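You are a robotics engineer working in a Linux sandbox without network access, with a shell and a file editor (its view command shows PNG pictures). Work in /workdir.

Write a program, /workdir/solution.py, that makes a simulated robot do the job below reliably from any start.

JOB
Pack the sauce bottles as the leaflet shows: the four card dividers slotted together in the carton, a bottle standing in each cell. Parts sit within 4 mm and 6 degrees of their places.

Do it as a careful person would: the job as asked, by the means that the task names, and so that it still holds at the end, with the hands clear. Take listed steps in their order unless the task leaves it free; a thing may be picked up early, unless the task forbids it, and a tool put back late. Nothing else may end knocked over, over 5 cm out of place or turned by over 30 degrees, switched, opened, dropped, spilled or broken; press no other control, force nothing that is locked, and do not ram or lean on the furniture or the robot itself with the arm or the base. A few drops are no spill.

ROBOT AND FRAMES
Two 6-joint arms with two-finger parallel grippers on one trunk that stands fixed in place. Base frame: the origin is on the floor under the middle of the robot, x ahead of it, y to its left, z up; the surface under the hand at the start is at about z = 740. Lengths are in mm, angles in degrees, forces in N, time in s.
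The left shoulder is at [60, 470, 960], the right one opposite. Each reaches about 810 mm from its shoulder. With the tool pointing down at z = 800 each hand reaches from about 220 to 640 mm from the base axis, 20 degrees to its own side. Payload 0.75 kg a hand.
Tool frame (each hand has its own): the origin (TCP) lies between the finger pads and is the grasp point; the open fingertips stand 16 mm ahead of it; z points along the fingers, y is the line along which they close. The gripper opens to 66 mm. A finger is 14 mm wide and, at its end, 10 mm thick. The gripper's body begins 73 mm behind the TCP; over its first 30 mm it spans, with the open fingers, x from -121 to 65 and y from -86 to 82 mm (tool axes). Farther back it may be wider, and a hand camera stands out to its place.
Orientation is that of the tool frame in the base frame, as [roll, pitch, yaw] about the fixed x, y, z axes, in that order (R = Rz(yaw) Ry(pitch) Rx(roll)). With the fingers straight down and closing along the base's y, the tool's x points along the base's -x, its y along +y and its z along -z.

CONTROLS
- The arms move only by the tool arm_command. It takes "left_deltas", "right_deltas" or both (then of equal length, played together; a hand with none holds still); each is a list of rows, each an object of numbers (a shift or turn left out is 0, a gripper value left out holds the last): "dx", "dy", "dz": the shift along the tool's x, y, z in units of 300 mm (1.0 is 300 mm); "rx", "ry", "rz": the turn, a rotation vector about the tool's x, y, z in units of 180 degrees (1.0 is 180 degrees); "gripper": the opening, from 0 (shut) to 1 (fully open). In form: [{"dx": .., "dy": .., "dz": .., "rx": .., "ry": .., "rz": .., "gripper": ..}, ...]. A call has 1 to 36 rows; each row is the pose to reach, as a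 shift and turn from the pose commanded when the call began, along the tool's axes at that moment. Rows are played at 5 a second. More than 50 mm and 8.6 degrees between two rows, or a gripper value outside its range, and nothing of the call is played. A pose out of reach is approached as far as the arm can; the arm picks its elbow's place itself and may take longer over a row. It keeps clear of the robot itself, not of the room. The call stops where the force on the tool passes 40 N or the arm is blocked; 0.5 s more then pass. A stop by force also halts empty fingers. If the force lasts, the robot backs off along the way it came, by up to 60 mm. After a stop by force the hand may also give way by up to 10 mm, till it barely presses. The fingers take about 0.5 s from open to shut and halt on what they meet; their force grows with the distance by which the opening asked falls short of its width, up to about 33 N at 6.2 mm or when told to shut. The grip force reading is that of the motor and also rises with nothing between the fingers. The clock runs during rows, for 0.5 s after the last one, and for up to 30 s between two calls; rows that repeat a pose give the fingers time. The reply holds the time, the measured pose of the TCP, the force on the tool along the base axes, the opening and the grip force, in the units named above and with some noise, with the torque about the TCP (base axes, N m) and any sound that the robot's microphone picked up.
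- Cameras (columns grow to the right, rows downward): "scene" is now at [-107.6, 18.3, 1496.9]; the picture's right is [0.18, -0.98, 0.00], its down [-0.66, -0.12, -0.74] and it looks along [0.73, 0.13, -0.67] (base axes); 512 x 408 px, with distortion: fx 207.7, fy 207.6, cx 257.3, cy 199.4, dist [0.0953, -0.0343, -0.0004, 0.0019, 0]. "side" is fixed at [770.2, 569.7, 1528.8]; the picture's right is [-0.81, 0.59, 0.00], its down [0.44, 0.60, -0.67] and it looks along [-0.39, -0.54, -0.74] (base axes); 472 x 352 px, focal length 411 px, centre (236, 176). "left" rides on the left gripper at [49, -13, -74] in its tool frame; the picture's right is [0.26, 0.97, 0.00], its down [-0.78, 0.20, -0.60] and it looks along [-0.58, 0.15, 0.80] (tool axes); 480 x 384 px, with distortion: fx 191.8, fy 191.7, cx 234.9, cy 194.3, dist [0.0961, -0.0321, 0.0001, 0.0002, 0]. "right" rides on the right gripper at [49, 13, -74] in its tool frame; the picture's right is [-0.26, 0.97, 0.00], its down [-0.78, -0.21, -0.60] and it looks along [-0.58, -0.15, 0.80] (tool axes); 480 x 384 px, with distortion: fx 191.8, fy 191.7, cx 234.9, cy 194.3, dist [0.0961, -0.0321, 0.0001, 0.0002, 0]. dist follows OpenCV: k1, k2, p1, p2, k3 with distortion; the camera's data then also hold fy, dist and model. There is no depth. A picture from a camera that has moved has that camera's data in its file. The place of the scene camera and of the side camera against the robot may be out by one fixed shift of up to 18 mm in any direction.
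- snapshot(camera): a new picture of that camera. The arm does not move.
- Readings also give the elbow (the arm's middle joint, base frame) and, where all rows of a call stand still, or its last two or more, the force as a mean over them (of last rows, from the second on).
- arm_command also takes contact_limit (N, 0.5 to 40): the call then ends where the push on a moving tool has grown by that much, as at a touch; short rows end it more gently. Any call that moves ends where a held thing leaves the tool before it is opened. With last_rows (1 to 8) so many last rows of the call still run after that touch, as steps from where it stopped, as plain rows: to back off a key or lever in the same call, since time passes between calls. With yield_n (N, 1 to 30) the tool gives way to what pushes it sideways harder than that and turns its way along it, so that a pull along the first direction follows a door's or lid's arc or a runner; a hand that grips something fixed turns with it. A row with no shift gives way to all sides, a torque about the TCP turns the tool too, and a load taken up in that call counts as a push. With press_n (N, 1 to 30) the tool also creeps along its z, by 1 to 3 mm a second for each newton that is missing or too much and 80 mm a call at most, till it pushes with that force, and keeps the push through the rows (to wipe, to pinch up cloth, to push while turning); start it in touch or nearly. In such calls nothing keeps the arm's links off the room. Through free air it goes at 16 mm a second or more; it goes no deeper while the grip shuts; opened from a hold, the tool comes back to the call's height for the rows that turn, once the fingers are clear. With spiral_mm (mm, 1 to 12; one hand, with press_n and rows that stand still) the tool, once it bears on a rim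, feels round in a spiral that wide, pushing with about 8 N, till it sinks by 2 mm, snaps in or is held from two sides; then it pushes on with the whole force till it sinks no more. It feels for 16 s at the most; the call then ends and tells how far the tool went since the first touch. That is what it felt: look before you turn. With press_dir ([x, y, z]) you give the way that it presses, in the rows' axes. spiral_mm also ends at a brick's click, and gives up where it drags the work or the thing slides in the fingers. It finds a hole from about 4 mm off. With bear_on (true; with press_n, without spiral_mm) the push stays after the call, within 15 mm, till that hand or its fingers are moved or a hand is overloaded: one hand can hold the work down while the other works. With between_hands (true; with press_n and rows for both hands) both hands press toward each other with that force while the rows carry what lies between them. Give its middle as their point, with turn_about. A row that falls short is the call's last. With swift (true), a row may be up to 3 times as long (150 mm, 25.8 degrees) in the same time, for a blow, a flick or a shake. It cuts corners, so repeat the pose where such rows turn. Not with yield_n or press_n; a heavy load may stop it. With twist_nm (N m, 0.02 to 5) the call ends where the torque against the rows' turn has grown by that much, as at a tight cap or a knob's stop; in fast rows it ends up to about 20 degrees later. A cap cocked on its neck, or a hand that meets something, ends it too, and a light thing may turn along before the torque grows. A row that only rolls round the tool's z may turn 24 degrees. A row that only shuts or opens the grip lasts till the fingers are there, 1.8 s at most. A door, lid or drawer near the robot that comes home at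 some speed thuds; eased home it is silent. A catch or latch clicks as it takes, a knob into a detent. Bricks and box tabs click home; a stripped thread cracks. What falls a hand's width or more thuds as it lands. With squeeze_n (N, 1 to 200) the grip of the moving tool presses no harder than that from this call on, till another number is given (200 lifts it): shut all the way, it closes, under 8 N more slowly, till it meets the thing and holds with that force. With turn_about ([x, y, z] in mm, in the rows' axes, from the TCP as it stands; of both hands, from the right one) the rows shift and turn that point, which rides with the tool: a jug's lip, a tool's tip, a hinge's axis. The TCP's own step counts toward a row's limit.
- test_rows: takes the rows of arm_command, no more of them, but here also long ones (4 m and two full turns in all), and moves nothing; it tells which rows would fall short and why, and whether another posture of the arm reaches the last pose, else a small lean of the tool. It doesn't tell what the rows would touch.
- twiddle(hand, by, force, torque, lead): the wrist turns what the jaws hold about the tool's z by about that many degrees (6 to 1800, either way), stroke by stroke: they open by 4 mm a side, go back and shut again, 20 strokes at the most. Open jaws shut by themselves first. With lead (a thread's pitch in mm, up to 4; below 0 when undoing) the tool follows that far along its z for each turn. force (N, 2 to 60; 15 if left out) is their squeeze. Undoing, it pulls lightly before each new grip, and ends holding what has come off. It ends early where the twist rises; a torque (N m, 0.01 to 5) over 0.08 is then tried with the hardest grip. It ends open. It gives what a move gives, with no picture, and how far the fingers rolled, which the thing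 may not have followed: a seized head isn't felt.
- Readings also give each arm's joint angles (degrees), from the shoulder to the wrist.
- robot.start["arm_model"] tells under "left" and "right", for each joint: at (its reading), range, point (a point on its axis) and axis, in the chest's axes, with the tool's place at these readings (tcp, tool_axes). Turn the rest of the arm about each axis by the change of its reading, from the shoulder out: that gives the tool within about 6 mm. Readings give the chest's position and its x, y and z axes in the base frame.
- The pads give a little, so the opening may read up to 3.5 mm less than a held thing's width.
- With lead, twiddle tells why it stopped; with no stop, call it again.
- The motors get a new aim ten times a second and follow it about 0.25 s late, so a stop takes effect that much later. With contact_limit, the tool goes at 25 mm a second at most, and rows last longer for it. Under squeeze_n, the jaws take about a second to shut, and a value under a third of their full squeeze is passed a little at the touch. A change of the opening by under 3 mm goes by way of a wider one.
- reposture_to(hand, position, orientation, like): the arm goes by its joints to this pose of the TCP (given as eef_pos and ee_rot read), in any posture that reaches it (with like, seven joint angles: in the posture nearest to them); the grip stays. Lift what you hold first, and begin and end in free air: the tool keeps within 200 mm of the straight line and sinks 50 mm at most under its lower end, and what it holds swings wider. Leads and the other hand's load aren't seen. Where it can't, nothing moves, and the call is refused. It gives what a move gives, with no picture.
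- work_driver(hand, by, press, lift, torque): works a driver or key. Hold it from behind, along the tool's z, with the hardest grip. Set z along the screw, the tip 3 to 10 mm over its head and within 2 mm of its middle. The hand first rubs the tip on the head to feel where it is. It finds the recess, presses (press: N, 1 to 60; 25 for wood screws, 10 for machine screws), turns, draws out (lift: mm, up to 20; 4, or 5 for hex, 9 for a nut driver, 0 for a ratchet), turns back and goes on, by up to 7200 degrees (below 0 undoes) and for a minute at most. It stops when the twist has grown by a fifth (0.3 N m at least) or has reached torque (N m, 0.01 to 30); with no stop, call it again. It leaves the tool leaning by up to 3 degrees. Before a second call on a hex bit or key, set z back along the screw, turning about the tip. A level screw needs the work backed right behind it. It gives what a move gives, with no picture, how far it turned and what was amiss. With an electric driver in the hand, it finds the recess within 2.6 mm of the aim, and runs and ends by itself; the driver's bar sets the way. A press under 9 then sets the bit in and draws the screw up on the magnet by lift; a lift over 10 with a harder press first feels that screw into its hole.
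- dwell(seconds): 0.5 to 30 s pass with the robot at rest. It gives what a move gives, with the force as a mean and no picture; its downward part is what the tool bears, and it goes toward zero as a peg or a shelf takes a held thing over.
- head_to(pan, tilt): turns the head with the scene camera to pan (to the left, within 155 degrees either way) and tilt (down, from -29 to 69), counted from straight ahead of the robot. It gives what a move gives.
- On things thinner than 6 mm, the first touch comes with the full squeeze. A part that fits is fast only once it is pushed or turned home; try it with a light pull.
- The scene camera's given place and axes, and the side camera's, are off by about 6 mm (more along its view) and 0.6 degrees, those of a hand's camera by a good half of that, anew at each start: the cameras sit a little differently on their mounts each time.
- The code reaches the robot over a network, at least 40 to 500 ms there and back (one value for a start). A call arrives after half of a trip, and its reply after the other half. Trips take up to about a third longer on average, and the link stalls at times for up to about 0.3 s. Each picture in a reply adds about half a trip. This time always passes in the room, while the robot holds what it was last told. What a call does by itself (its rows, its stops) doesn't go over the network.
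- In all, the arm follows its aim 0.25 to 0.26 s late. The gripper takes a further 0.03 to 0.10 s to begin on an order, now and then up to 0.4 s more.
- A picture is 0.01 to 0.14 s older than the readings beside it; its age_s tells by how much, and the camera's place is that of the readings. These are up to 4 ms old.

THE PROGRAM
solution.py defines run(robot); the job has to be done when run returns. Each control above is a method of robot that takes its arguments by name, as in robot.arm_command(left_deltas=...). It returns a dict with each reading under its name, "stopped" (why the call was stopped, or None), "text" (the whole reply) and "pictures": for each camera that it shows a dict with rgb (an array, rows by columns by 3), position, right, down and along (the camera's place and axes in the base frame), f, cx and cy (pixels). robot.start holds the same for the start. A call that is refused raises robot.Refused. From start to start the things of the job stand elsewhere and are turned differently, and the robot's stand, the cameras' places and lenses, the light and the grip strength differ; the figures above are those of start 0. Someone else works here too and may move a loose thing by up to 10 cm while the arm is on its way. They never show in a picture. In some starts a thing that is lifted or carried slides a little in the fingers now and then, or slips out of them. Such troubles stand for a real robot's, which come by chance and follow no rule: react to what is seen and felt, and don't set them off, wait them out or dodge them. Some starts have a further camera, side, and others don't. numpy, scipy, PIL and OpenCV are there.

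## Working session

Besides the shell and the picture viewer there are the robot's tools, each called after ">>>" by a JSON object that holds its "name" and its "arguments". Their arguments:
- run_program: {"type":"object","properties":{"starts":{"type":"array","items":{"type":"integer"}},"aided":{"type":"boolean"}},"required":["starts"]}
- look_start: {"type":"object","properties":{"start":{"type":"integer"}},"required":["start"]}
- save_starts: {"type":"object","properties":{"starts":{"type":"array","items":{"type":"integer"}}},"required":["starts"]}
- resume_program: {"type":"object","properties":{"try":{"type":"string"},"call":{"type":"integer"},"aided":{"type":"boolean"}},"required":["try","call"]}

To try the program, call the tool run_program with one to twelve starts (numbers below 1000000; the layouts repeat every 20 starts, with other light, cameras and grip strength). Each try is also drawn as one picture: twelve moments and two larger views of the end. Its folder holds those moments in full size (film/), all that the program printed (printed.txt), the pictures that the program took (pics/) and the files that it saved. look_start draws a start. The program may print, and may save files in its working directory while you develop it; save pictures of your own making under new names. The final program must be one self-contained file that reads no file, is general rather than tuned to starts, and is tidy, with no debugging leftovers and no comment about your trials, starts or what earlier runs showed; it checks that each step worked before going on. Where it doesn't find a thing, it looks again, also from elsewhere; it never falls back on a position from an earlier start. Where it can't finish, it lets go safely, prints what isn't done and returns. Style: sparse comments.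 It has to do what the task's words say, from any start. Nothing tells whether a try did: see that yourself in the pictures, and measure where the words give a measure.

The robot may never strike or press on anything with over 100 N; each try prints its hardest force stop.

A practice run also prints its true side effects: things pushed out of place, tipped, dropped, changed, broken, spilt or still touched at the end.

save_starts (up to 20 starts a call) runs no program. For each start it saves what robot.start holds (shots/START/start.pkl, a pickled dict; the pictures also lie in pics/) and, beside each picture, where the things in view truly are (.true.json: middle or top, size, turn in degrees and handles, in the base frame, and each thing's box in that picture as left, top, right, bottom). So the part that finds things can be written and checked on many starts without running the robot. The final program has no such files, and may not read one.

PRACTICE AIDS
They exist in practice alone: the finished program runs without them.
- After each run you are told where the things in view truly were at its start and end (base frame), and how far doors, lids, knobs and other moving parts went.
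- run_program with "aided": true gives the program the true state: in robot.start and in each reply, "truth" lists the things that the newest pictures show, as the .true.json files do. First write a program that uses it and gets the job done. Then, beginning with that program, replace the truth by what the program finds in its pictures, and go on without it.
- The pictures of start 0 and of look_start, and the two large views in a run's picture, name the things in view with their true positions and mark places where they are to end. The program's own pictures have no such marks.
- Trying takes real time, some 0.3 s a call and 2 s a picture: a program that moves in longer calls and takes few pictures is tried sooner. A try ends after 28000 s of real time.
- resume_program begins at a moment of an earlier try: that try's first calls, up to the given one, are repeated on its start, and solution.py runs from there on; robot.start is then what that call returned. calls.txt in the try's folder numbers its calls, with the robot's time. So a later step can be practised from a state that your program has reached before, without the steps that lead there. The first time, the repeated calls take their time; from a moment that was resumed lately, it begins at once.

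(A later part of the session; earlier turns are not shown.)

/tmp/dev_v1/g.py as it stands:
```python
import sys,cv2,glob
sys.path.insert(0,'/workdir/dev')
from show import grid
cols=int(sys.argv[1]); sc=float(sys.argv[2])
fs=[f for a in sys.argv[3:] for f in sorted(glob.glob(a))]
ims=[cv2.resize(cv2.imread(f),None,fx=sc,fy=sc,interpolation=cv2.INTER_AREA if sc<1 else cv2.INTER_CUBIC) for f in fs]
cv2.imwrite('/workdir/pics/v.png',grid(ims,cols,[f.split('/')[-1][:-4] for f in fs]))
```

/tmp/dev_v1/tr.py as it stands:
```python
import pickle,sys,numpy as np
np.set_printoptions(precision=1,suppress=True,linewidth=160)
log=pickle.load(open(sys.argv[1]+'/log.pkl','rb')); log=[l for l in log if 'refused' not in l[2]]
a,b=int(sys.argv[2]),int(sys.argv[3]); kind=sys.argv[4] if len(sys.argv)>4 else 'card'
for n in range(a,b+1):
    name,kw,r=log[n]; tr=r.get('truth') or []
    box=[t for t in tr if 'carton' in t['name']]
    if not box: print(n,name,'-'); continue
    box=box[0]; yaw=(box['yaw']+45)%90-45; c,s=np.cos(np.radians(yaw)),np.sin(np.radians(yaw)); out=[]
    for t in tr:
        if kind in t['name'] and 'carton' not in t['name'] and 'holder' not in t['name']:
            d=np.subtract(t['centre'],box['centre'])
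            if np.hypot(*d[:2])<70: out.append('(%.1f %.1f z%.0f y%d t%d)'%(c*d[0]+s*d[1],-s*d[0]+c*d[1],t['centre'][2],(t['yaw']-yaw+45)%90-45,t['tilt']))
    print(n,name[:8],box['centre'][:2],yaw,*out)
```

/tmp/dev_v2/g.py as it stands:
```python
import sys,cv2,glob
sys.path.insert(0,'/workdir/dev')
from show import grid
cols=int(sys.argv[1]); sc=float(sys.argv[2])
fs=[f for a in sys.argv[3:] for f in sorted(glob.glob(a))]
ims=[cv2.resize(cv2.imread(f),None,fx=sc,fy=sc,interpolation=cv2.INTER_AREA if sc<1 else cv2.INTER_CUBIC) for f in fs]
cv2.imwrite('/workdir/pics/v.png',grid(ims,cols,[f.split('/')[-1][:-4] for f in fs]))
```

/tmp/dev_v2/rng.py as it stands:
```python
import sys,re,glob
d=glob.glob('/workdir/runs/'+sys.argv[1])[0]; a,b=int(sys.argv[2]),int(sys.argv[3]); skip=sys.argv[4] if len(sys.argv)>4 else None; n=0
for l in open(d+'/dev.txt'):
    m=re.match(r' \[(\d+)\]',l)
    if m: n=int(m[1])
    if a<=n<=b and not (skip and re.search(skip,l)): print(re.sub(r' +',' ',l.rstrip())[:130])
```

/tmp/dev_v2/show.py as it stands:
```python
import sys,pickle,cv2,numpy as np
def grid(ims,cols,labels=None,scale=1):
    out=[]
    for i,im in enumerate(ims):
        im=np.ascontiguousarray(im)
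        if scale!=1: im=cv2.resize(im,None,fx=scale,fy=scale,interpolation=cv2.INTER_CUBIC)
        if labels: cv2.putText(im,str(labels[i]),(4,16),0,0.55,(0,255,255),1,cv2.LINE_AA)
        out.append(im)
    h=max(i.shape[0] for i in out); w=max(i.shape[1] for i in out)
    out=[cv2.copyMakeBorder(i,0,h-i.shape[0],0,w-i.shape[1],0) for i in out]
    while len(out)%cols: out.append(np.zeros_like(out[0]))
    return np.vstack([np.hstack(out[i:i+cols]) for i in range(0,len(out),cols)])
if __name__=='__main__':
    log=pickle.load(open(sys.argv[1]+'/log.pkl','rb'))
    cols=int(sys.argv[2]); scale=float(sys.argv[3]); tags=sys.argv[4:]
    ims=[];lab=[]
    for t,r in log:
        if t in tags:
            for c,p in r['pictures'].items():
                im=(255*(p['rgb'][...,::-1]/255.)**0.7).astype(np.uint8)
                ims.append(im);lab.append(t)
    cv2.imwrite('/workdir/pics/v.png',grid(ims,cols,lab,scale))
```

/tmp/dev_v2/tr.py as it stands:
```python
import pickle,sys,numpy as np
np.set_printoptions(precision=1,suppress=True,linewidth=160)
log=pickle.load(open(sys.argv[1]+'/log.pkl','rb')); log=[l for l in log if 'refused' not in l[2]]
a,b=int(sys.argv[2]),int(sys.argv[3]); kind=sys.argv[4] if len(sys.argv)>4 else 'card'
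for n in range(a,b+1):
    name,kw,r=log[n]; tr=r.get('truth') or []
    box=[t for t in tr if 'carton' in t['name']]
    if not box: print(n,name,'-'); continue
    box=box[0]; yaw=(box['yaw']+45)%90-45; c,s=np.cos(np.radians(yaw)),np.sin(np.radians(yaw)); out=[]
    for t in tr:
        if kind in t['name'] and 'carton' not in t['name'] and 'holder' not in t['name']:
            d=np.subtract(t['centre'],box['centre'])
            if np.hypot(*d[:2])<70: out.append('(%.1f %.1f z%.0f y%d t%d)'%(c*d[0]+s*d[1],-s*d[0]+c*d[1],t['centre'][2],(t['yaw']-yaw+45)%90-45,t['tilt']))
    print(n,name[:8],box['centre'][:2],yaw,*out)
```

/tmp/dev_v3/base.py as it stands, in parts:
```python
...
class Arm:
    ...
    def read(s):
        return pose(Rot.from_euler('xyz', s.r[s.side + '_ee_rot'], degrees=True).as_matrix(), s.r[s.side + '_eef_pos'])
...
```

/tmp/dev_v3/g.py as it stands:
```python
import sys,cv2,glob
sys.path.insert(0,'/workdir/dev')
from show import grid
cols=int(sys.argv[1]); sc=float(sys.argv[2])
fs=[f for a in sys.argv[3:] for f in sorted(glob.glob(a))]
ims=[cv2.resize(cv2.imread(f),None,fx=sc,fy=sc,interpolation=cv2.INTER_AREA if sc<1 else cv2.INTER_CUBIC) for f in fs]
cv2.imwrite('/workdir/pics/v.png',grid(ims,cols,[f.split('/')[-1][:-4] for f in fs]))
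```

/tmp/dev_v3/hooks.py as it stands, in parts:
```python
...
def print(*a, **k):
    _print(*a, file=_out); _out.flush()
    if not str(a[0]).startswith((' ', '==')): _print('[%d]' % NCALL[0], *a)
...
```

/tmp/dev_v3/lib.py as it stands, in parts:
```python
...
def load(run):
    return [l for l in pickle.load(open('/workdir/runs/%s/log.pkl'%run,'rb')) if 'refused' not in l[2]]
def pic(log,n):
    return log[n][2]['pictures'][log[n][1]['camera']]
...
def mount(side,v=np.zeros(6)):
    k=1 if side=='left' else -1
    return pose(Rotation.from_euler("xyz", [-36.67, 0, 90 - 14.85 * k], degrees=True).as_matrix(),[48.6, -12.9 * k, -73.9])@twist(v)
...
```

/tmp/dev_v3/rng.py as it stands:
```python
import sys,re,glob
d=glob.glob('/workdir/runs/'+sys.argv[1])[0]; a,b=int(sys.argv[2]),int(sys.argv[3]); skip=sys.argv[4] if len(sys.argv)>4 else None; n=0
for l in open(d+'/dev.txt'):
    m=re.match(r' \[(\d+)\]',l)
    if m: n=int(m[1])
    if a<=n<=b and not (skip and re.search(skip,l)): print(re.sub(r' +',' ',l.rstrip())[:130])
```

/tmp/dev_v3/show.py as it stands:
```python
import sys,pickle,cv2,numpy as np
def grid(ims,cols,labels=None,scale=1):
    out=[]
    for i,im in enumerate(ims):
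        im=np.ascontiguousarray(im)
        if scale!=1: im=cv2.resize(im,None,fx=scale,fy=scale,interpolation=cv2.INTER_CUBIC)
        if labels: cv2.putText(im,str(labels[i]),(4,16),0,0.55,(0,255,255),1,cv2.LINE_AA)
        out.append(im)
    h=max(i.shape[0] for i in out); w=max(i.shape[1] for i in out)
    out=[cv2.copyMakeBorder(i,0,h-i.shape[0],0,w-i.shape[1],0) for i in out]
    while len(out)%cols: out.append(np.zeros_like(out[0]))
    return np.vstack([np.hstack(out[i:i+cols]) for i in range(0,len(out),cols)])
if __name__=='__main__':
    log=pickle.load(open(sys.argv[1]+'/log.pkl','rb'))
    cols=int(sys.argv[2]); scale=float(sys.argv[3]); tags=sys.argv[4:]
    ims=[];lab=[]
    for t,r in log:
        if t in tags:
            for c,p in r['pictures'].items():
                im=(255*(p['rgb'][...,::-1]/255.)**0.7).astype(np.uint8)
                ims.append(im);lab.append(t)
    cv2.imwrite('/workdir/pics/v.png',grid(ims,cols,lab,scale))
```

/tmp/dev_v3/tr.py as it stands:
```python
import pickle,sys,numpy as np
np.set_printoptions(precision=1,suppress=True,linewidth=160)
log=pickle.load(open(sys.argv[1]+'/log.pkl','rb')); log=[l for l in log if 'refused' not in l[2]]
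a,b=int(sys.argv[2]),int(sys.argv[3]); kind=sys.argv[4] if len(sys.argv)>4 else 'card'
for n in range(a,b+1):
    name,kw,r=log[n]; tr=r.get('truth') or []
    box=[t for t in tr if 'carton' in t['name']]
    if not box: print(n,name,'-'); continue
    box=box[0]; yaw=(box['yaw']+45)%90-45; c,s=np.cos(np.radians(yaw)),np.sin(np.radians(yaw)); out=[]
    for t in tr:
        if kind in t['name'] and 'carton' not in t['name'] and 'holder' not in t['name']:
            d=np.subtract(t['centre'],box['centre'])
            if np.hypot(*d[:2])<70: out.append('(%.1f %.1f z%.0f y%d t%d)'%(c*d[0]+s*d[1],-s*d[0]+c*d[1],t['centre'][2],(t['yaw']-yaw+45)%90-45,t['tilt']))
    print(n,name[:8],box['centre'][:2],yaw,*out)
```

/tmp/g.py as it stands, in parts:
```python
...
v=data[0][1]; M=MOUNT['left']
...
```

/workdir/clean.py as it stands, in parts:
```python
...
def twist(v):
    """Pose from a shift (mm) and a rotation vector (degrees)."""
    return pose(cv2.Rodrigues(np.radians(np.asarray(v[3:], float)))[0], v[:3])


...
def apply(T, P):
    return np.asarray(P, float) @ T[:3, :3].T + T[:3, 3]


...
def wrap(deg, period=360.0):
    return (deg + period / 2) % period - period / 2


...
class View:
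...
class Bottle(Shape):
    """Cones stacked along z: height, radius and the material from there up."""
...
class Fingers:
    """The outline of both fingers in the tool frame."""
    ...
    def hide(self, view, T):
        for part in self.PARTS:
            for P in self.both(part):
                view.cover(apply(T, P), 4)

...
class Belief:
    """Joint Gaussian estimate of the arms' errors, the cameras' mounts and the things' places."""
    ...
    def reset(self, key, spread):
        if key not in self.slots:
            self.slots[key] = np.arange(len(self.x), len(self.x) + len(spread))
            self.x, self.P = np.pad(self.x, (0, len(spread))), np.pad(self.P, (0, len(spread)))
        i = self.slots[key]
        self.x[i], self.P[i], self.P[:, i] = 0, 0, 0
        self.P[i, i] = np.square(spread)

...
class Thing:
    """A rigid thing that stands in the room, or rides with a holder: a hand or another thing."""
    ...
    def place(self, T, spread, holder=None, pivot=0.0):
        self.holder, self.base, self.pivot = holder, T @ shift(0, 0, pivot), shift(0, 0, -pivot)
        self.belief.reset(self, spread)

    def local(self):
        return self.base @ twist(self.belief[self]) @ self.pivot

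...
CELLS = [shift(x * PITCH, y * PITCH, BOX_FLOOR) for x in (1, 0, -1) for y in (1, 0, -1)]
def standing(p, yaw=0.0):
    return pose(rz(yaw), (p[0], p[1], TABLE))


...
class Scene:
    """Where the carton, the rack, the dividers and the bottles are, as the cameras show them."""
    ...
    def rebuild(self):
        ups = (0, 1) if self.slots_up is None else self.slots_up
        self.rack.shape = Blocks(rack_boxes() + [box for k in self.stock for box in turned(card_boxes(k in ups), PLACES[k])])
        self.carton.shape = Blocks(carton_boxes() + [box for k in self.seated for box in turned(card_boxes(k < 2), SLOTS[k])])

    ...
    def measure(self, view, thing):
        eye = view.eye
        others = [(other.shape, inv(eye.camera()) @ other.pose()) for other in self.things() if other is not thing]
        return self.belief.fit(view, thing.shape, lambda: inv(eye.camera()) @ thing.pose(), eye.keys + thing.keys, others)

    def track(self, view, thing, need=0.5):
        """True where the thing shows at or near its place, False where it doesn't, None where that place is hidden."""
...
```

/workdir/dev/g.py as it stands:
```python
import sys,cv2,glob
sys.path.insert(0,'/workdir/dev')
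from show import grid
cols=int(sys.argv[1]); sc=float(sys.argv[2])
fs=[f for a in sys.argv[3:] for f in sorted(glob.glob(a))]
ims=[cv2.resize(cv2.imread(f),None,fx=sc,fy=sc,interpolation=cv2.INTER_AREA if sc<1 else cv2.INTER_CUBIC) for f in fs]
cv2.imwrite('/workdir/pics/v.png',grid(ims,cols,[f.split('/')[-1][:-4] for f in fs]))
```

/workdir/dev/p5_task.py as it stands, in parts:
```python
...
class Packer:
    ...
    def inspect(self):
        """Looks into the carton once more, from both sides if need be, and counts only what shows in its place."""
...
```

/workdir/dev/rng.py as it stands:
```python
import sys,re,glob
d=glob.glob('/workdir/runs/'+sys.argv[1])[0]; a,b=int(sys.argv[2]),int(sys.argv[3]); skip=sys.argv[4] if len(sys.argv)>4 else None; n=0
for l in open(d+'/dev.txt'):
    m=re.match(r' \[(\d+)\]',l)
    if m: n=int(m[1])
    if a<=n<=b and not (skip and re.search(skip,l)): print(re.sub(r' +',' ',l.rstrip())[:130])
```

>>> {"name": "run_program", "arguments": {"starts": [11231], "aided": true}}

```text
start 11231: the program ran to its end; ended at 636 s after 402 calls; force stops 0; side effects: none; picture: runs/022_start11231/film.png
truly, at the start (base frame, mm): bottle carton middle [504.0, -94.0, 792.0], turned -90.0 degrees; card divider middle [442.0, 148.0, 786.0], turned -103.0 degrees; card divider middle [485.0, 139.0, 786.0], turned -103.0 degrees; card divider middle [529.0, 129.0, 786.0], turned -103.0 degrees; card divider middle [573.0, 119.0, 786.0], turned -103.0 degrees; sauce bottle middle [344.0, 61.0, 788.0], turned -167.0 degrees; sauce bottle middle [356.0, -63.0, 788.0], turned -35.0 degrees; sauce bottle middle [427.0, -341.0, 788.0], turned -159.0 degrees; sauce bottle middle [504.0, -384.0, 788.0], turned 17.0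 degrees; sauce bottle middle [619.0, -337.0, 788.0], turned 155.0 degrees; sauce bottle middle [343.0, -173.0, 788.0], turned -35.0 degrees; sauce bottle middle [522.0, -249.0, 788.0], turned -45.0 degrees; sauce bottle middle [342.0, -275.0, 788.0], turned 6.0 degrees; sauce bottle middle [627.0, -141.0, 788.0], turned 80.0 degrees; divider holder middle [507.0, 134.0, 755.0], turned -103.0 degrees; lock lead middle [418.0, 344.0, 743.0]
truly, at the end (base frame, mm): bottle carton middle [409.0, -17.0, 792.0], turned -101.0 degrees; card divider middle [432.0, -22.0, 784.0], turned -101.0 degrees; card divider middle [387.0, -14.0, 784.0], turned -101.0 degrees; card divider middle [414.0, 5.0, 784.0], turned -11.0 degrees; card divider middle [405.0, -40.0, 784.0], turned -11.0 degrees; sauce bottle middle [409.0, -19.0, 792.0], turned 164.0 degrees; sauce bottle middle [453.0, -26.0, 792.0], turned -63.0 degrees; sauce bottle middle [445.0, -71.0, 792.0], turned -112.0 degrees; sauce bottle middle [366.0, -9.0, 792.0], turned 123.0 degrees; sauce bottle middle [356.0, -54.0, 792.0], turned -123.0 degrees; sauce bottle middle [401.0, -62.0, 792.0], turned -31.0 degrees; sauce bottle middle [372.0, 36.0, 792.0], turned 28.0 degrees; sauce bottle middle [416.0, 27.0, 792.0], turned 6.0 degrees; sauce bottle middle [464.0, 19.0, 792.0], turned 80.0 degrees; lock lead middle [418.0, 344.0, 743.0]; lock lead middle [418.0, 440.0, 743.0]
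[401] Done: four dividers and nine bottles are in the carton.
```

```bash
cd /workdir; python dev/an.py '022*' | cut -c1-250; cat /tmp/plan.out; cat dev/an.py; cat dev/hooks.py
```

```text
022_start11231 calls 403 | cards 4 [1.5, 0.8] bottles 9 [2.3, 2.1, 2.0] tilt 1.0 | box moved 123@66; draw_carton@6; set_down@16; draw_carton@32; set_down@40; draw_carton@57; "Done: four dividers and nine bottles are in the carton."@401
none 80 failed 0 max cpu 12.9 drags 27 2drags 0 max mv 2
box 79 failed 1 max cpu 14.8 drags 27 2drags 0 max mv 4
   11 a divider is out of reach. [501.0, -50.0, 0.0] [513.0, 129.0, -103.0] ['mv', 'mv', 'dragr(391,-30,-12)'] 348
rack 80 failed 5 max cpu 8.7 drags 25 2drags 0 max mv 3
   13 a divider is out of reach. [476.0, -63.0, 0.0] [552.0, 141.0, -89.0] ['mv', 'dragr(395,-23,-6)'] 312
   11 a divider is out of reach. [513.0, -91.0, 0.0] [564.0, 153.0, -103.0] ['mv', 'mv', 'dragr(443,0,-6)'] 351
   3 a divider is out of reach. [446.0, 44.0, 7.0] [597.0, 275.0, -102.0] [] 285
   5 a divider is out of reach. [432.0, 125.0, 7.0] [564.0, 320.0, -106.0] [] 297
   11 a divider is out of reach. [497.0, -98.0, 0.0] [523.0, 72.0, -103.0] ['mv', 'mv', 'dragr(347,-77,-18)'] 335
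bot 80 failed 3 max cpu 11.5 drags 26 2drags 0 max mv 2
   13 a bottle is out of reach. [459.0, -11.0, 0.0] [514.0, 245.0, -89.0] ['dragl(438,8,0)'] 295
   11 a divider is out of reach. [509.0, -115.0, 0.0] [512.0, 113.0, -103.0] ['mv', 'mv', 'dragr(389,-34,-12)'] 347
   2 a bottle is out of reach. [528.0, 18.0, -2.0] [498.0, 231.0, -104.0] ['dragl(487,47,-2)', 'mv', 'mv'] 319
mix 80 failed 3 max cpu 11.2 drags 26 2drags 0 max mv 3
   11 a divider is out of reach. [495.0, -94.0, 4.0] [525.0, 149.0, -118.0] ['mv', 'dragr(375,-43,-14)'] 323
   11 a divider is out of reach. [489.0, -82.0, 3.0] [545.0, 142.0, -100.0] ['mv', 'mv', 'dragr(409,-12,-2)'] 345
   11 a divider is out of reach. [520.0, -72.0, -3.0] [518.0, 98.0, -105.0] ['mv', 'mv', 'dragr(359,-52,-14)'] 334
"""summary of runs: final offsets, troubles, moved things, in-hand corrections"""
import sys,glob,re,pickle,numpy as np
from numpy.linalg import norm
def kind(t):
    n=t['name']
    return 'box' if 'carton' in n else 'rack' if 'holder' in n else 'card' if 'card' in n else 'bot' if 'sauce' in n else n
for d in [d for a in sys.argv[1:] for d in sorted(glob.glob('/workdir/runs/'+a),key=lambda s:(s.split('/')[-1][:3],int(s.split('start')[-1])))]:
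    try: log=[l for l in pickle.load(open(d+'/log.pkl','rb')) if 'refused' not in l[2]]
    except Exception as e: print(d,'no log'); continue
    out=[]; last={}
    # last sight of packed things, in the carton frame
    fin={}
    for n,(name,kw,r) in enumerate(log):
        tr=r.get('truth') or []
        box=[t for t in tr if kind(t)=='box']
        for t in tr:
            k=kind(t)
            if k in('box','rack','leaflet'):
                if k in last and norm(np.subtract(t['centre'],last[k])[:2])>12: out.append('%s moved %d@%d'%(k,norm(np.subtract(t['centre'],last[k])[:2]),n))
                last[k]=t['centre']
            if k=='bot' and t['tilt']>50 and 'lying' not in last: out.append('bottle lying@%d %s'%(n,t['centre'])); last['lying']=1
            if k=='card' and 50<t['tilt']<130 and 'flat' not in last: out.append('card flat@%d %s'%(n,t['centre'])); last['flat']=1
        if not box: continue
        box=box[0]; yaw=(box['yaw']+45)%90-45; c,s=np.cos(np.radians(yaw)),np.sin(np.radians(yaw))
        for t in tr:
            dd=np.subtract(t['centre'],box['centre']); x,y=c*dd[0]+s*dd[1],-s*dd[0]+c*dd[1]
            if max(abs(x),abs(y))>70 or t['centre'][2]>800: continue
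            if kind(t)=='bot':
                key=('b',round(x/46),round(y/46)); fin.setdefault(key,[]).append((x-46*key[1],y-46*key[2],t['centre'][2]-792,t['tilt']))
            if kind(t)=='card':
                key=('c',round(x/23),round(y/23)); fin.setdefault(key,[]).append((x-23*key[1],y-23*key[2],t['centre'][2]-784,min(t['tilt'],180-t['tilt'])))
    offs={k:np.mean(v[-3:],0) for k,v in fin.items()}
    txt=open(d+'/dev.txt').read(); held=False; step=''
    for line in txt.split('\n'):
        m=re.match(r' \[(\d+)\]',line)
        if m: n=int(m[1])
        if line.startswith('=='): step=line.split()[1]
        m=re.match(r'     (\w+) +\[(.*?)\] sc ([\d.]+) n +(\d+) d \[(.*?)\]',line)
        if m and float(m[3])>.5:
            dv=np.array(m[5].split(),float); z=float(m[2].split()[2])
            if z>800 and (norm(dv[:3])>5 or norm(dv[3:])>4): out.append('%s inhand@%d %.0fmm %.0fdeg'%(m[1],n,norm(dv[:3]),norm(dv[3:])))
        m=re.match(r' \[(\d+)\] (\w) go \[(.*?)\] miss \[(.*?)\]',line)
        if m and norm(np.array(m[4].split(),float))>9: out.append('miss@%d %.0f'%(n,norm(np.array(m[4].split(),float))))
        if line and not line.startswith((' ','==')): out.append('"%s"@%d'%(line[:60],n))
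        if step in('draw_carton','set_down','reseat') and line.startswith('=='): out.append('%s@%d'%(step,n))
    f=lambda k:sorted([round(float(norm(v[:3])),1) for kk,v in offs.items() if kk[0]==k],reverse=True)
    print(d.split('/')[-1],'calls',len(log),'| cards',len(f('c')),f('c')[:2],'bottles',len(f('b')),f('b')[:3],'tilt',max([v[3] for v in offs.values()]+[0]).round() if offs else '','|','; '.join(out))


# ---- development hooks ----
import pickle, time, traceback
np.set_printoptions(precision=2, suppress=True, linewidth=170)
LOG, VIEWS, NCALL, TRUTH = [], [], [0], [None]
_print, _out = print, open('dev.txt', 'w')
def print(*a, **k):
    _print(*a, file=_out); _out.flush()
    if not str(a[0]).startswith((' ', '==')): _print('[%d]' % NCALL[0], *a)
def overlay(view, fits, scale=2, gamma=.7):
    im = cv2.resize((255 * (view.rgb[..., ::-1] / 255.) ** gamma).astype(np.uint8), None, fx=scale, fy=scale, interpolation=cv2.INTER_CUBIC)
    m = cv2.resize(view.free, None, fx=scale, fy=scale, interpolation=cv2.INTER_NEAREST)
    cv2.drawContours(im, cv2.findContours(1 - m, cv2.RETR_LIST, cv2.CHAIN_APPROX_SIMPLE)[0], -1, (255, 120, 0), 1)
    for f in fits:
        if not hasattr(f, 'points'): continue
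        uv = (view.pix(apply(f.T, f.points)) + .5) * scale - .5
        for p, w in zip(uv, f.support):
            cv2.circle(im, tuple(np.round(p * 16).astype(int).tolist()), 14, (0, 255, 0) if w > .4 else (255, 0, 255), -1, cv2.LINE_AA, 4)
    return im
class Rec:
    def __init__(s, robot): s.r = robot; s.start = s.last = robot.start; s.Refused = robot.Refused; LOG.append(('start', {}, robot.start))
    def __getattr__(s, name):
        def f(**kw):
            try: r = getattr(s.r, name)(**kw)
            except s.Refused as e:
                LOG.append((name, kw, {'refused': str(e)})); print('REFUSED', name, e); raise
            LOG.append((name, kw, r)); NCALL[0] += 1; s.last = r if 'time_s' in r else s.last
            if r.get('stopped'): print(' STOP', NCALL[0], r['stopped'])
            return r
        return f
def flush():
    while VIEWS:
        n, v = VIEWS.pop()
        cv2.imwrite('o%03d_%s.jpg' % (n, getattr(v.eye, 'side', 'scene')), overlay(v, list(v.fits.values())), [1, 88])
def hook(cls, name):
    def deco(f):
        old = getattr(cls, name)
        setattr(cls, name, lambda *a, **k: f(old, *a, **k))
    return deco
@hook(Scene, 'view')
def _(old, s, eye):
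    flush(); v = old(s, eye); v.fits = {}; VIEWS.append((NCALL[0], v)); print(' [%d] view %s' % (NCALL[0], getattr(eye, 'side', 'scene'))); return v
@hook(Scene, 'measure')
def _(old, s, view, thing):
    f = old(s, view, thing); view.fits[thing] = f
    print('     %-8s %s sc %.2f n %3d d' % (thing.name, thing.at.round(), f.score, f.count), untwist(inv(f.guess) @ f.T).round(1))
    return f
@hook(Scene, 'read_slots')
def _(old, s, view):
    old(s, view); print('  slots', s.slots_up)
@hook(Arm, 'calibrate')
def _(old, s, view):
    old(s, view); print('  mount', s.side, s.calibrations, s.belief[s.keys[3]])
@hook(Arm, 'go')
def _(old, s, *T, **k):
    old(s, *T, **k)
    pts = apply(s.held.local(), [(0, 0, 0)]) if s.held else np.array([(0, 0, 8)])
    m = (apply(s.pose(), pts) - apply(T[-1], pts))[0]
    print(' [%d] %s go %s miss %s %.1fdeg gap %.1f F %s' % (NCALL[0], s.side[0], apply(T[-1], pts)[0].round(), m.round(1), norm(untwist(inv(T[-1]) @ s.pose())[3:]), s.gap, np.round(s.robot.last[s.side + '_force'])))
@hook(Arm, 'grip')
def _(old, s, o, **k):
    old(s, o, **k); print(' [%d] %s grip %s gap %.1f' % (NCALL[0], s.side[0], o, s.gap))
for _n in ('survey', 'take_card', 'put_card', 'check_card', 'reseat', 'draw_carton', 'take_bottle', 'set_down', 'put_bottle', 'inspect', 'recover'):
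    def _mk(n):
        @hook(Packer, n)
        def _(old, s, *a):
            print('==', n, [getattr(x, 'side', None) or (x.at.round() if isinstance(x, Thing) else x) for x in a], 't=%.0f' % s.robot.last['time_s'])
            r = old(s, *a)
            if n == 'put_card': print('   trail', s.left.drag.round(2).tolist())
            return r
    _mk(_n)
_run = run
def run(robot):
    try: _run(Rec(robot))
    except Exception: print('CRASH ' + ' | '.join(l.strip() for l in traceback.format_exc().split('\n') if '^' not in l and 'lambda' not in l)[-330:])
    finally:
        flush(); pickle.dump(LOG, open('log.pkl', 'wb'))
```

>>> {"name": "run_program", "arguments": {"starts": [10210], "aided": true}}

```text
start 10210: the program ran to its end; ended at 591 s after 366 calls; force stops 0; side effects: none; picture: runs/023_start10210/film.png
truly, at the start (base frame, mm): 
truly, at the end (base frame, mm): bottle carton middle [369.0, 44.0, 792.0], turned 88.0 degrees; card divider middle [392.0, 44.0, 784.0], turned -92.0 degrees; card divider middle [346.0, 46.0, 784.0], turned -92.0 degrees; card divider middle [370.0, 68.0, 784.0], turned -2.0 degrees; card divider middle [368.0, 22.0, 784.0], turned -2.0 degrees; sauce bottle middle [415.0, -5.0, 792.0], turned 32.0 degrees; sauce bottle middle [370.0, -1.0, 792.0], turned 109.0 degrees; sauce bottle middle [325.0, 91.0, 792.0], turned -11.0 degrees; sauce bottle middle [372.0, 90.0, 792.0], turned -155.0 degrees; sauce bottle middle [416.0, 41.0, 792.0], turned 51.0 degrees; sauce bottle middle [321.0, 0.0, 792.0], turned -127.0 degrees; sauce bottle middle [369.0, 44.0, 792.0], turned 52.0 degrees; sauce bottle middle [324.0, 45.0, 792.0], turned 85.0 degrees; sauce bottle middle [417.0, 88.0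, 792.0], turned -135.0 degrees; lock lead middle [368.0, 394.0, 743.0]; lock lead middle [368.0, 490.0, 743.0]
[365] Done: four dividers and nine bottles are in the carton.
```

```bash
cd /workdir; python dev/an.py '023*' '020_start10210' | cut -c1-700; cat runs/023_start10210/printed.txt; grep -n "STOP" runs/*/dev.txt | cut -c1-220 | tail -12
```

```text
023_start10210 calls 367 | cards 4 [1.2, 1.0] bottles 9 [2.8, 2.2, 1.7] tilt 0.0 | miss@114 13; miss@177 9; reseat@298; bottle inhand@308 6mm 0deg; reseat@318; reseat@342; "Done: four dividers and nine bottles are in the carton."@365
020_start10210 calls 562 | cards 4 [1.2, 1.1] bottles 9 [4.2, 3.9, 1.9] tilt 0.0 | box moved 103@330; miss@114 9; miss@180 11; "Trouble: the bottle has slipped out of the fingers."@242; miss@252 15; miss@254 14; miss@256 12; miss@257 12; miss@258 10; miss@259 9; miss@260 11; miss@261 11; miss@262 10; miss@264 9; miss@266 15; miss@267 12; miss@269 10; miss@284 28; "Trouble: the carton isn't where it was."@285; miss@288 15; miss@289 14; miss@293 15; miss@295 11; miss@297 14; miss@298 12; miss@299 11; miss@300 12; miss@301 12; miss@302 11; miss@303 10; miss@304 11; miss@305 9; miss@307 16; miss@308 13; miss@312 9; miss@315 9; miss@319 9; miss@326 12; "Trouble: the carton isn't where it was."@32
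[365] Done: four dividers and nine bottles are in the carton.
runs/007_start6/dev.txt:442:STOP 223 stopped in row 4 (left hand): the force on the tool passed its limit at 40 N (the readings are from after the stop); the commanded pose is now the measured one
runs/012_start16/dev.txt:356:STOP 213 stopped in row 3 (right hand): the held thing left the tool; the commanded pose is now the measured one
runs/013_start1021/dev.txt:199: STOP 112 stopped in row 2 (left hand): the held thing left the tool; the commanded pose is now the measured one
runs/013_start2042/dev.txt:233: STOP 127 stopped in row 1 (left hand): the held thing left the tool; the commanded pose is now the measured one
runs/013_start2042/dev.txt:449: STOP 250 stopped in row 1 (left hand): the held thing left the tool; the commanded pose is now the measured one
runs/013_start36/dev.txt:424: STOP 265 stopped in row 3 (right hand): the held thing left the tool; the commanded pose is now the measured one
runs/015_start20/dev.txt:242: STOP 135 stopped in row 1 (left hand): the held thing left the tool; the commanded pose is now the measured one
runs/020_start10210/dev.txt:394: STOP 243 stopped in row 1 (right hand): the held thing left the tool; the commanded pose is now the measured one
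runs/020_start16339/dev.txt:485: STOP 266 stopped in row 8 (right hand): the held thing left the tool; the commanded pose is now the measured one
```

```bash
cd /workdir; python dev/rng.py 023_start10210 284 312 | cut -c1-130; python dev/tr.py runs/023_start10210 296 299 sauce | cut -c1-260 | tail -8
```

```text
 [284] r go [ 589. -118. 867.] miss [-1.3 -0.9 -1.5] 0.4deg gap 20.9 F [ 0. -1. -6.]
== put_bottle ['right'] t=443
 [285] r go [324. 6. 866.] miss [0.2 0.9 0.5] 0.2deg gap 20.9 F [ -7. -10. -3.]
 [286] view right
 carton [371. 50. 740.] sc 0.83 n 621 d [-0. 1.1 -1.1 0.1 0.2 0.2]
 bottle [323. 6. 867.] sc 0.85 n 93 d [0.1 0.9 0.3 0.3 0.1 0. ]
 [287] r go [324. 6. 856.] miss [-1. -0.3 -0.1] 0.3deg gap 20.9 F [ 6. 10. 1.]
 [288] r go [324. 6. 836.] miss [ 0.2 -0.2 -2. ] 0.2deg gap 20.9 F [0. 1. 3.]
 [289] view right
 carton [371. 50. 740.] sc 0.82 n 615 d [ 0.2 -0.2 -0.1 -0.1 -0.1 0.2]
 bottle [324. 5. 835.] sc 0.73 n 82 d [-0. 0.1 0.2 0.1 -0. 0. ]
 [290] r go [324. 6. 816.] miss [ 0.5 -0.5 -1. ] 0.2deg gap 20.9 F [-1. 2. 2.]
 [291] r go [324. 6. 779.] miss [-0.8 -0.7 -2. ] 0.3deg gap 20.9 F [2. 2. 2.]
 [292] r go [324. 6. 756.] miss [-0.5 -0.6 -1.5] 0.2deg gap 20.9 F [1. 2. 2.]
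 [293] r go [324. 6. 746.] miss [0.2 0.2 0.5] 0.1deg gap 20.9 F [1. 1. 4.]
 [294] r grip 27 gap 27.1
 [295] r go [327. 7. 890.] miss [-0.2 0.8 -0.2] 0.1deg gap 27.3 F [-0. -1. -5.]
 [296] view right
 carton [371. 50. 740.] sc 0.74 n 614 d [-0.7 0.7 0.4 -0.1 -0.1 -0.3]
 bottle [323. 7. 744.] sc 0.72 n 90 d [ 0.9 -0.5 1.2 0.6 -0.1 0. ]
== inspect [] t=461
 [297] r go [354. 15. 989.] miss [0.9 0.3 0.7] 0.1deg gap 66.0 F [-2. -4. -1.]
 [298] view right
 carton [371. 51. 740.] sc 0.80 n 861 d [ 0.3 -0.6 -0. -0.2 0.1 -0.1]
 bottle [371. 51. 746.] sc 0.57 n 87 d [ 0.1 -0.2 -1.2 -0.2 0.7 0.1]
 bottle [371. 51. 746.] sc 0.74 n 93 d [ 2.6 -0.6 4.3 1.4 -1. -0. ]
 bottle [417. 3. 745.] sc 0.77 n 80 d [ 0.5 -1.2 2.5 0.1 -0.3 0.1]
 bottle [417. 50. 745.] sc 0.63 n 73 d [-0.1 -0.1 0.5 0.2 0.2 -0. ]
 bottle [417. 50. 745.] sc 0.82 n 73 d [ 0.7 0.1 -0.5 0.5 0.6 -0. ]
 bottle [370. 5. 749.] sc 0.62 n 109 d [ 0.3 -0.7 0.2 -0.4 0.2 0.1]
 bottle [370. 5. 749.] sc 0.66 n 132 d [ 6.4 1.8 1.6 0.8 -2.8 -0. ]
 bottle [327. 99. 744.] sc 0.76 n 90 d [ 0.3 -0.3 -0.7 -0. -0.5 0.2]
 bottle [419. 95. 743.] sc 0.53 n 74 d [ 0.1 -0. 0.5 0. -0. -0. ]
 bottle [419. 95. 743.] sc 0.75 n 77 d [ 1.8 0.2 -2.1 -1.8 0.9 -0. ]
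 bottle [325. 52. 744.] sc 0.65 n 106 d [ 0.3 -0.1 -0.2 -0.1 -0.3 -0. ]
 bottle [325. 52. 744.] sc 0.72 n 113 d [ 2.5 2.5 3.1 2.2 -2. -0. ]
 bottle [324. 6. 746.] sc 0.63 n 86 d [-0.5 1.2 -0.9 0. 0.3 -0.1]
 bottle [324. 6. 746.] sc 0.73 n 88 d [-0.8 2.9 3.5 1.3 0.5 -0. ]
 bottle [373. 97. 744.] sc 0.76 n 80 d [ 0.4 0.2 -1.1 -0.1 0.3 -0. ]
== reseat [array([373., 51., 750.])] t=465
== take_bottle ['left', array([373., 51., 750.]), 16] t=465
 [299] r go [ 280. -380. 1082.] miss [-0.6 0.7 -0.3] 0.7deg gap 66.0 F [4. 3. 4.]
 [300] l go [373. 51. 901.] miss [0.3 1. 0.2] 0.3deg gap 30.0 F [-5. 8. 0.]
 [301] view left
 bottle [373. 51. 750.] sc 0.67 n 106 d [ 2.4 -2.2 -2.4 -1.7 -0.6 -0. ]
 bottle [373. 51. 750.] sc 0.80 n 108 d [ 4.8 -4.8 1.9 -5.1 -3.7 0. ]
 [302] l go [375. 48. 871.] miss [-0.4 0.5 -1.2] 0.2deg gap 30.0 F [-0. 0. 3.]
 [303] view left
 bottle [375. 48. 752.] sc 0.70 n 81 d [ 0. 0. -2.1 0. 0.1 0. ]
 [304] l go [375. 48. 841.] miss [ 0.3 0.6 -0.4] 0.3deg gap 30.0 F [ 1. -0. 3.]
 [305] l grip 0 gap 20.5
 [306] l go [376. 48. 788.] miss [-1.7 1. -2.5] 0.5deg gap 20.5 F [ 1. -1. -6.]
 [307] l go [374. 50. 866.] miss [-0.1 0.3 -1.4] 0.2deg gap 20.5 F [ 0. -1. -6.]
== put_bottle ['left'] t=485
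 [308] view left
 carton [371. 51. 740.] sc 0.76 n 505 d [-3.2 1.9 -0. 0.4 0.3 0.4]
 bottle [375. 49. 865.] sc 0.76 n 126 d [-5.1 -1. -2.9 -0.3 0.1 -0. ]
 [309] l go [371. 51. 856.] miss [ 0.1 0.8 -0.9] 0.3deg gap 20.5 F [ 1. -0. 2.]
 [310] l go [371. 51. 836.] miss [ 0.1 1.2 -0.5] 0.3deg gap 20.5 F [-1. -1. 2.]
 [311] view left
 carton [371. 51. 740.] sc 0.79 n 503 d [-0. 0.4 0.3 0.1 -0. 0. ]
 bottle [371. 51. 836.] sc 0.80 n 103 d [ 0.1 -0. 0. -0. -0.2 -0. ]
 [312] l go [371. 51. 816.] miss [ 0.4 1. -0.6] 0.2deg gap 20.5 F [ 0. -0. 2.]
296 snapshot [369.0, 45.0] -3.0 (47.6 -47.6 z792 y35 t0) (3.4 -45.9 z792 y21 t0) (-46.4 44.6 z792 y-8 t0) (0.6 45.1 z792 y28 t0) (47.1 -0.5 z792 y-36 t0) (-44.6 -46.4 z792 y-34 t0) (2.0 -0.9 z792 y-35 t0) (-45.0 -1.4 z792 y-2 t0) (47.6 46.6 z792 y39 t0)
297 arm_comm [369.0, 45.0] -3.0 (47.6 -47.6 z792 y35 t0) (3.4 -45.9 z792 y21 t0) (-46.4 44.6 z792 y-8 t0) (0.6 45.1 z792 y28 t0) (47.1 -0.5 z792 y-36 t0) (-44.6 -46.4 z792 y-34 t0) (2.0 -0.9 z792 y-35 t0) (-45.0 -1.4 z792 y-2 t0) (47.6 46.6 z792 y39 t0)
298 snapshot [369.0, 45.0] -3.0 (47.6 -47.6 z792 y35 t0) (3.4 -45.9 z792 y21 t0) (-46.4 44.6 z792 y-8 t0) (0.6 45.1 z792 y28 t0) (47.1 -0.5 z792 y-36 t0) (-44.6 -46.4 z792 y-34 t0) (2.0 -0.9 z792 y-35 t0) (-45.0 -1.4 z792 y-2 t0) (47.6 46.6 z792 y39 t0)
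299 arm_comm [369.0, 45.0] -3.0 (47.6 -47.6 z792 y35 t0) (3.4 -45.9 z792 y21 t0) (-46.4 44.6 z792 y-8 t0) (0.6 45.1 z792 y28 t0) (47.1 -0.5 z792 y-36 t0) (-44.6 -46.4 z792 y-34 t0) (2.0 -0.9 z792 y-35 t0) (-45.0 -1.4 z792 y-2 t0) (47.6 46.6 z792 y39 t0)
```

```bash
cd /workdir; python dev/g.py 2 1 runs/023_start10210/o298_right.jpg runs/023_start10210/o301_left.jpg 2>&1 | tail -2; python - <<'E'
import cv2,numpy as np
a=cv2.imread('/workdir/runs/023_start10210/o298_right.jpg'); b=cv2.imread('/workdir/runs/023_start10210/o301_left.jpg')
print(a.shape)
cv2.imwrite('/workdir/pics/v.png',np.hstack([cv2.resize(a[20:400,300:660],None,fx=1.8,fy=1.8),cv2.resize(b[100:480,300:660],None,fx=1.8,fy=1.8)]))
E
```

```text
(768, 960, 3)
```

View /workdir/pics/v.png

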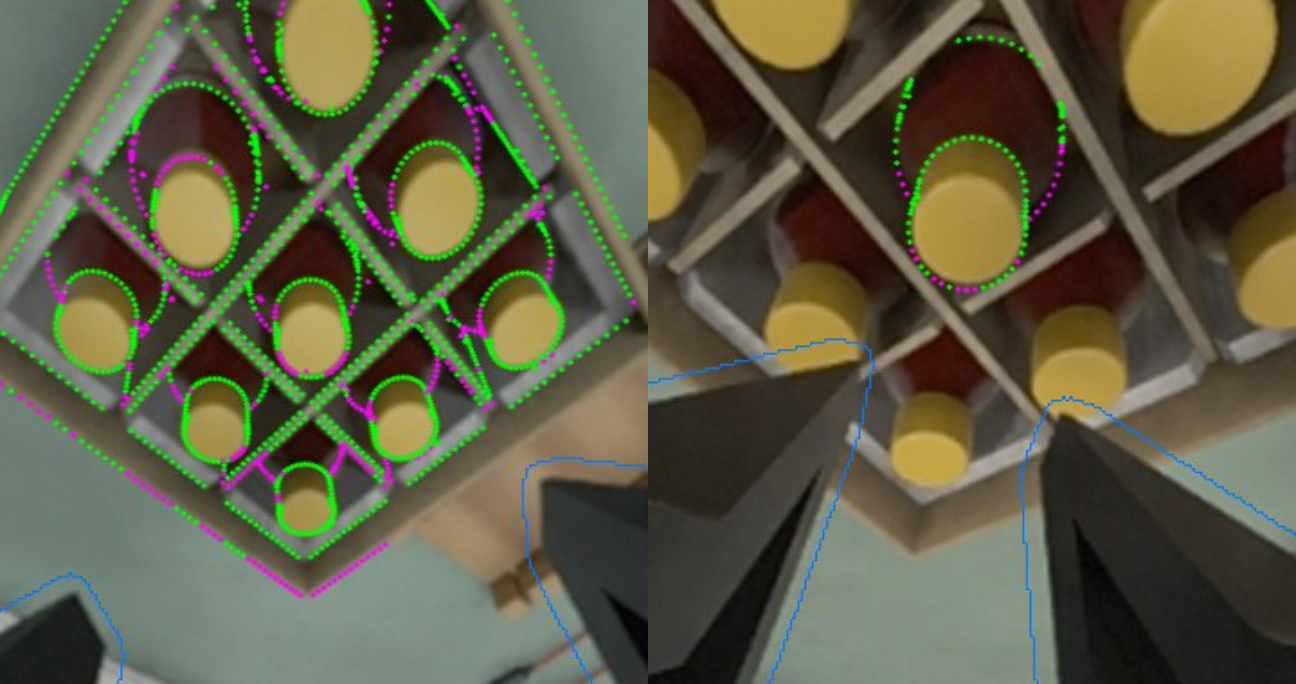

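```bash
cd /workdir; cat > dev/insp.py <<'E'
exec(open('/workdir/dev/lib.py').read())
import glob,re
res={0:[],1:[]}
for d in sorted(glob.glob('/workdir/runs/02*')+glob.glob('/workdir/runs/013*')):
    txt=open(d+'/dev.txt').read()
    m=list(re.finditer(r'== inspect.*?\[(\d+)\] view (\w+)',txt,re.S))
    if not m: continue
    n=int(m[0][1]); log=load(d.split('/')[-1]); p=pic(log,n); tr=log[n][2]['truth']
    box=[t for t in tr if 'carton' in t['name']][0]; B=standing(box['centre'],wrap(box['yaw'],90))
    bots=np.array([apply(inv(B),t['centre']) for t in tr if 'sauce' in t['name']])
    if len(bots)<9: continue
    class Eye:
        keys=['e']
        def camera(s): return view.given@twist(bel['e'])
    row=[]
    for mode in (0,1):
        view=View(p); bel=Belief(); bel.reset('e',[10,10,10,2,2,2]); view.eye=Eye()
        Fingers(66).hide(view,inv(mount(m[0][2])))
        sc=Scene(bel,[]); sc.seated=[0,1,2,3]; sc.rebuild(); sc.carton.place(B,[.1]*6)
        for k in range(9):
            b=Thing(bel,'bottle',Bottle()); b.place(CELLS[k],[[1.5,1.5,2,1,1,0],[1.5,1.5,.3,.2,.2,0]][mode],sc.carton); sc.bottles.append(b)
            if mode: b.roam=lambda:[2,2,0,0,0,0]
        if not sc.track(view,sc.carton): print('no carton',d); break
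        e=[]
        for k,b in enumerate(sc.bottles):
            f=sc.measure(view,b); ok=sc.track(view,b,.42)
            cap=apply(b.local(),(0,0,90)); t=bots[norm(bots[:,:2]-cap[:2],axis=1).argmin()]
            res[mode].append([*(cap-t)[:2],cap[2]-94.5,f.score,ok is True,norm(cap[:2]-CELLS[k][:2,3]),norm(t[:2]-CELLS[k][:2,3])])
for mode in (0,1):
    r=np.array(res[mode],float); print(mode,len(r),'mean',r[:,:3].mean(0),'sd',r[:,:3].std(0),'max',norm(r[:,:2],axis=1).max().round(1),'score pct',np.percentile(r[:,3],[0,2,10,50]),'unseen',(r[:,4]==0).sum(),'flag',((r[:,5]>3.1)|(r[:,2]>5)).sum(),'true>3.1',(r[:,6]>3.1).sum())
E
OMP_NUM_THREADS=1 timeout 550 python dev/insp.py
```

```text
0 198 mean [0.12 0.33 0.26] sd [0.72 0.88 1.14] max 4.1 score pct [0.47 0.53 0.65 0.75] unseen 198 flag 4 true>3.1 5
1 198 mean [0.15 0.37 0.  ] sd [0.59 0.8  0.03] max 3.9 score pct [0.44 0.53 0.65 0.75] unseen 198 flag 3 true>3.1 5
```

```bash
cd /workdir; grep -c Trouble runs/0[12]*/printed.txt | grep -v ":0" | tr '\n' ' '; grep -h "Trouble" runs/0[12]*/printed.txt | sed 's/\[[0-9]*\] //' | sort | uniq -c; grep -n "isn't where" runs/0[12]*/printed.txt | head -20; python -c "
import numpy as np; print((np.zeros(3).mean()>0.45) is False)"
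```

```text
runs/012_start16/printed.txt:1 runs/013_start1021/printed.txt:2 runs/013_start20/printed.txt:7 runs/013_start2042/printed.txt:4 runs/013_start36/printed.txt:1 runs/015_start20/printed.txt:2 runs/020_start10210/printed.txt:4 runs/020_start16339/printed.txt:1       2 Trouble: the bottle has slipped out of the fingers.
      1 Trouble: the bottle isn't where it was.
      7 Trouble: the carton isn't where it was.
      1 Trouble: the divider doesn't go in.
      1 Trouble: the divider isn't where it was.
      3 Trouble: the fingers have landed on something.
      4 Trouble: the left arm stopped: the held thing left the tool.
      1 Trouble: the right arm stopped: stopped in row 3 (right hand): the held thing left the tool; the commanded pose is now the measured one.
      2 Trouble: the right arm stopped: the held thing left the tool.
runs/010_start11/printed.txt:1:[56] Looking again: the carton isn't where it was.
runs/013_start20/printed.txt:2:[57] Trouble: the carton isn't where it was.
runs/013_start20/printed.txt:3:[67] Trouble: the carton isn't where it was.
runs/013_start20/printed.txt:4:[76] Trouble: the carton isn't where it was.
runs/013_start20/printed.txt:5:[85] Trouble: the carton isn't where it was.
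runs/013_start20/printed.txt:6:[94] Trouble: the carton isn't where it was.
runs/013_start20/printed.txt:8:[108] Trouble: the divider isn't where it was.
runs/020_start10210/printed.txt:2:[285] Trouble: the carton isn't where it was.
runs/020_start10210/printed.txt:3:[327] Trouble: the carton isn't where it was.
runs/020_start10210/printed.txt:4:[334] Trouble: the bottle isn't where it was.
False
```

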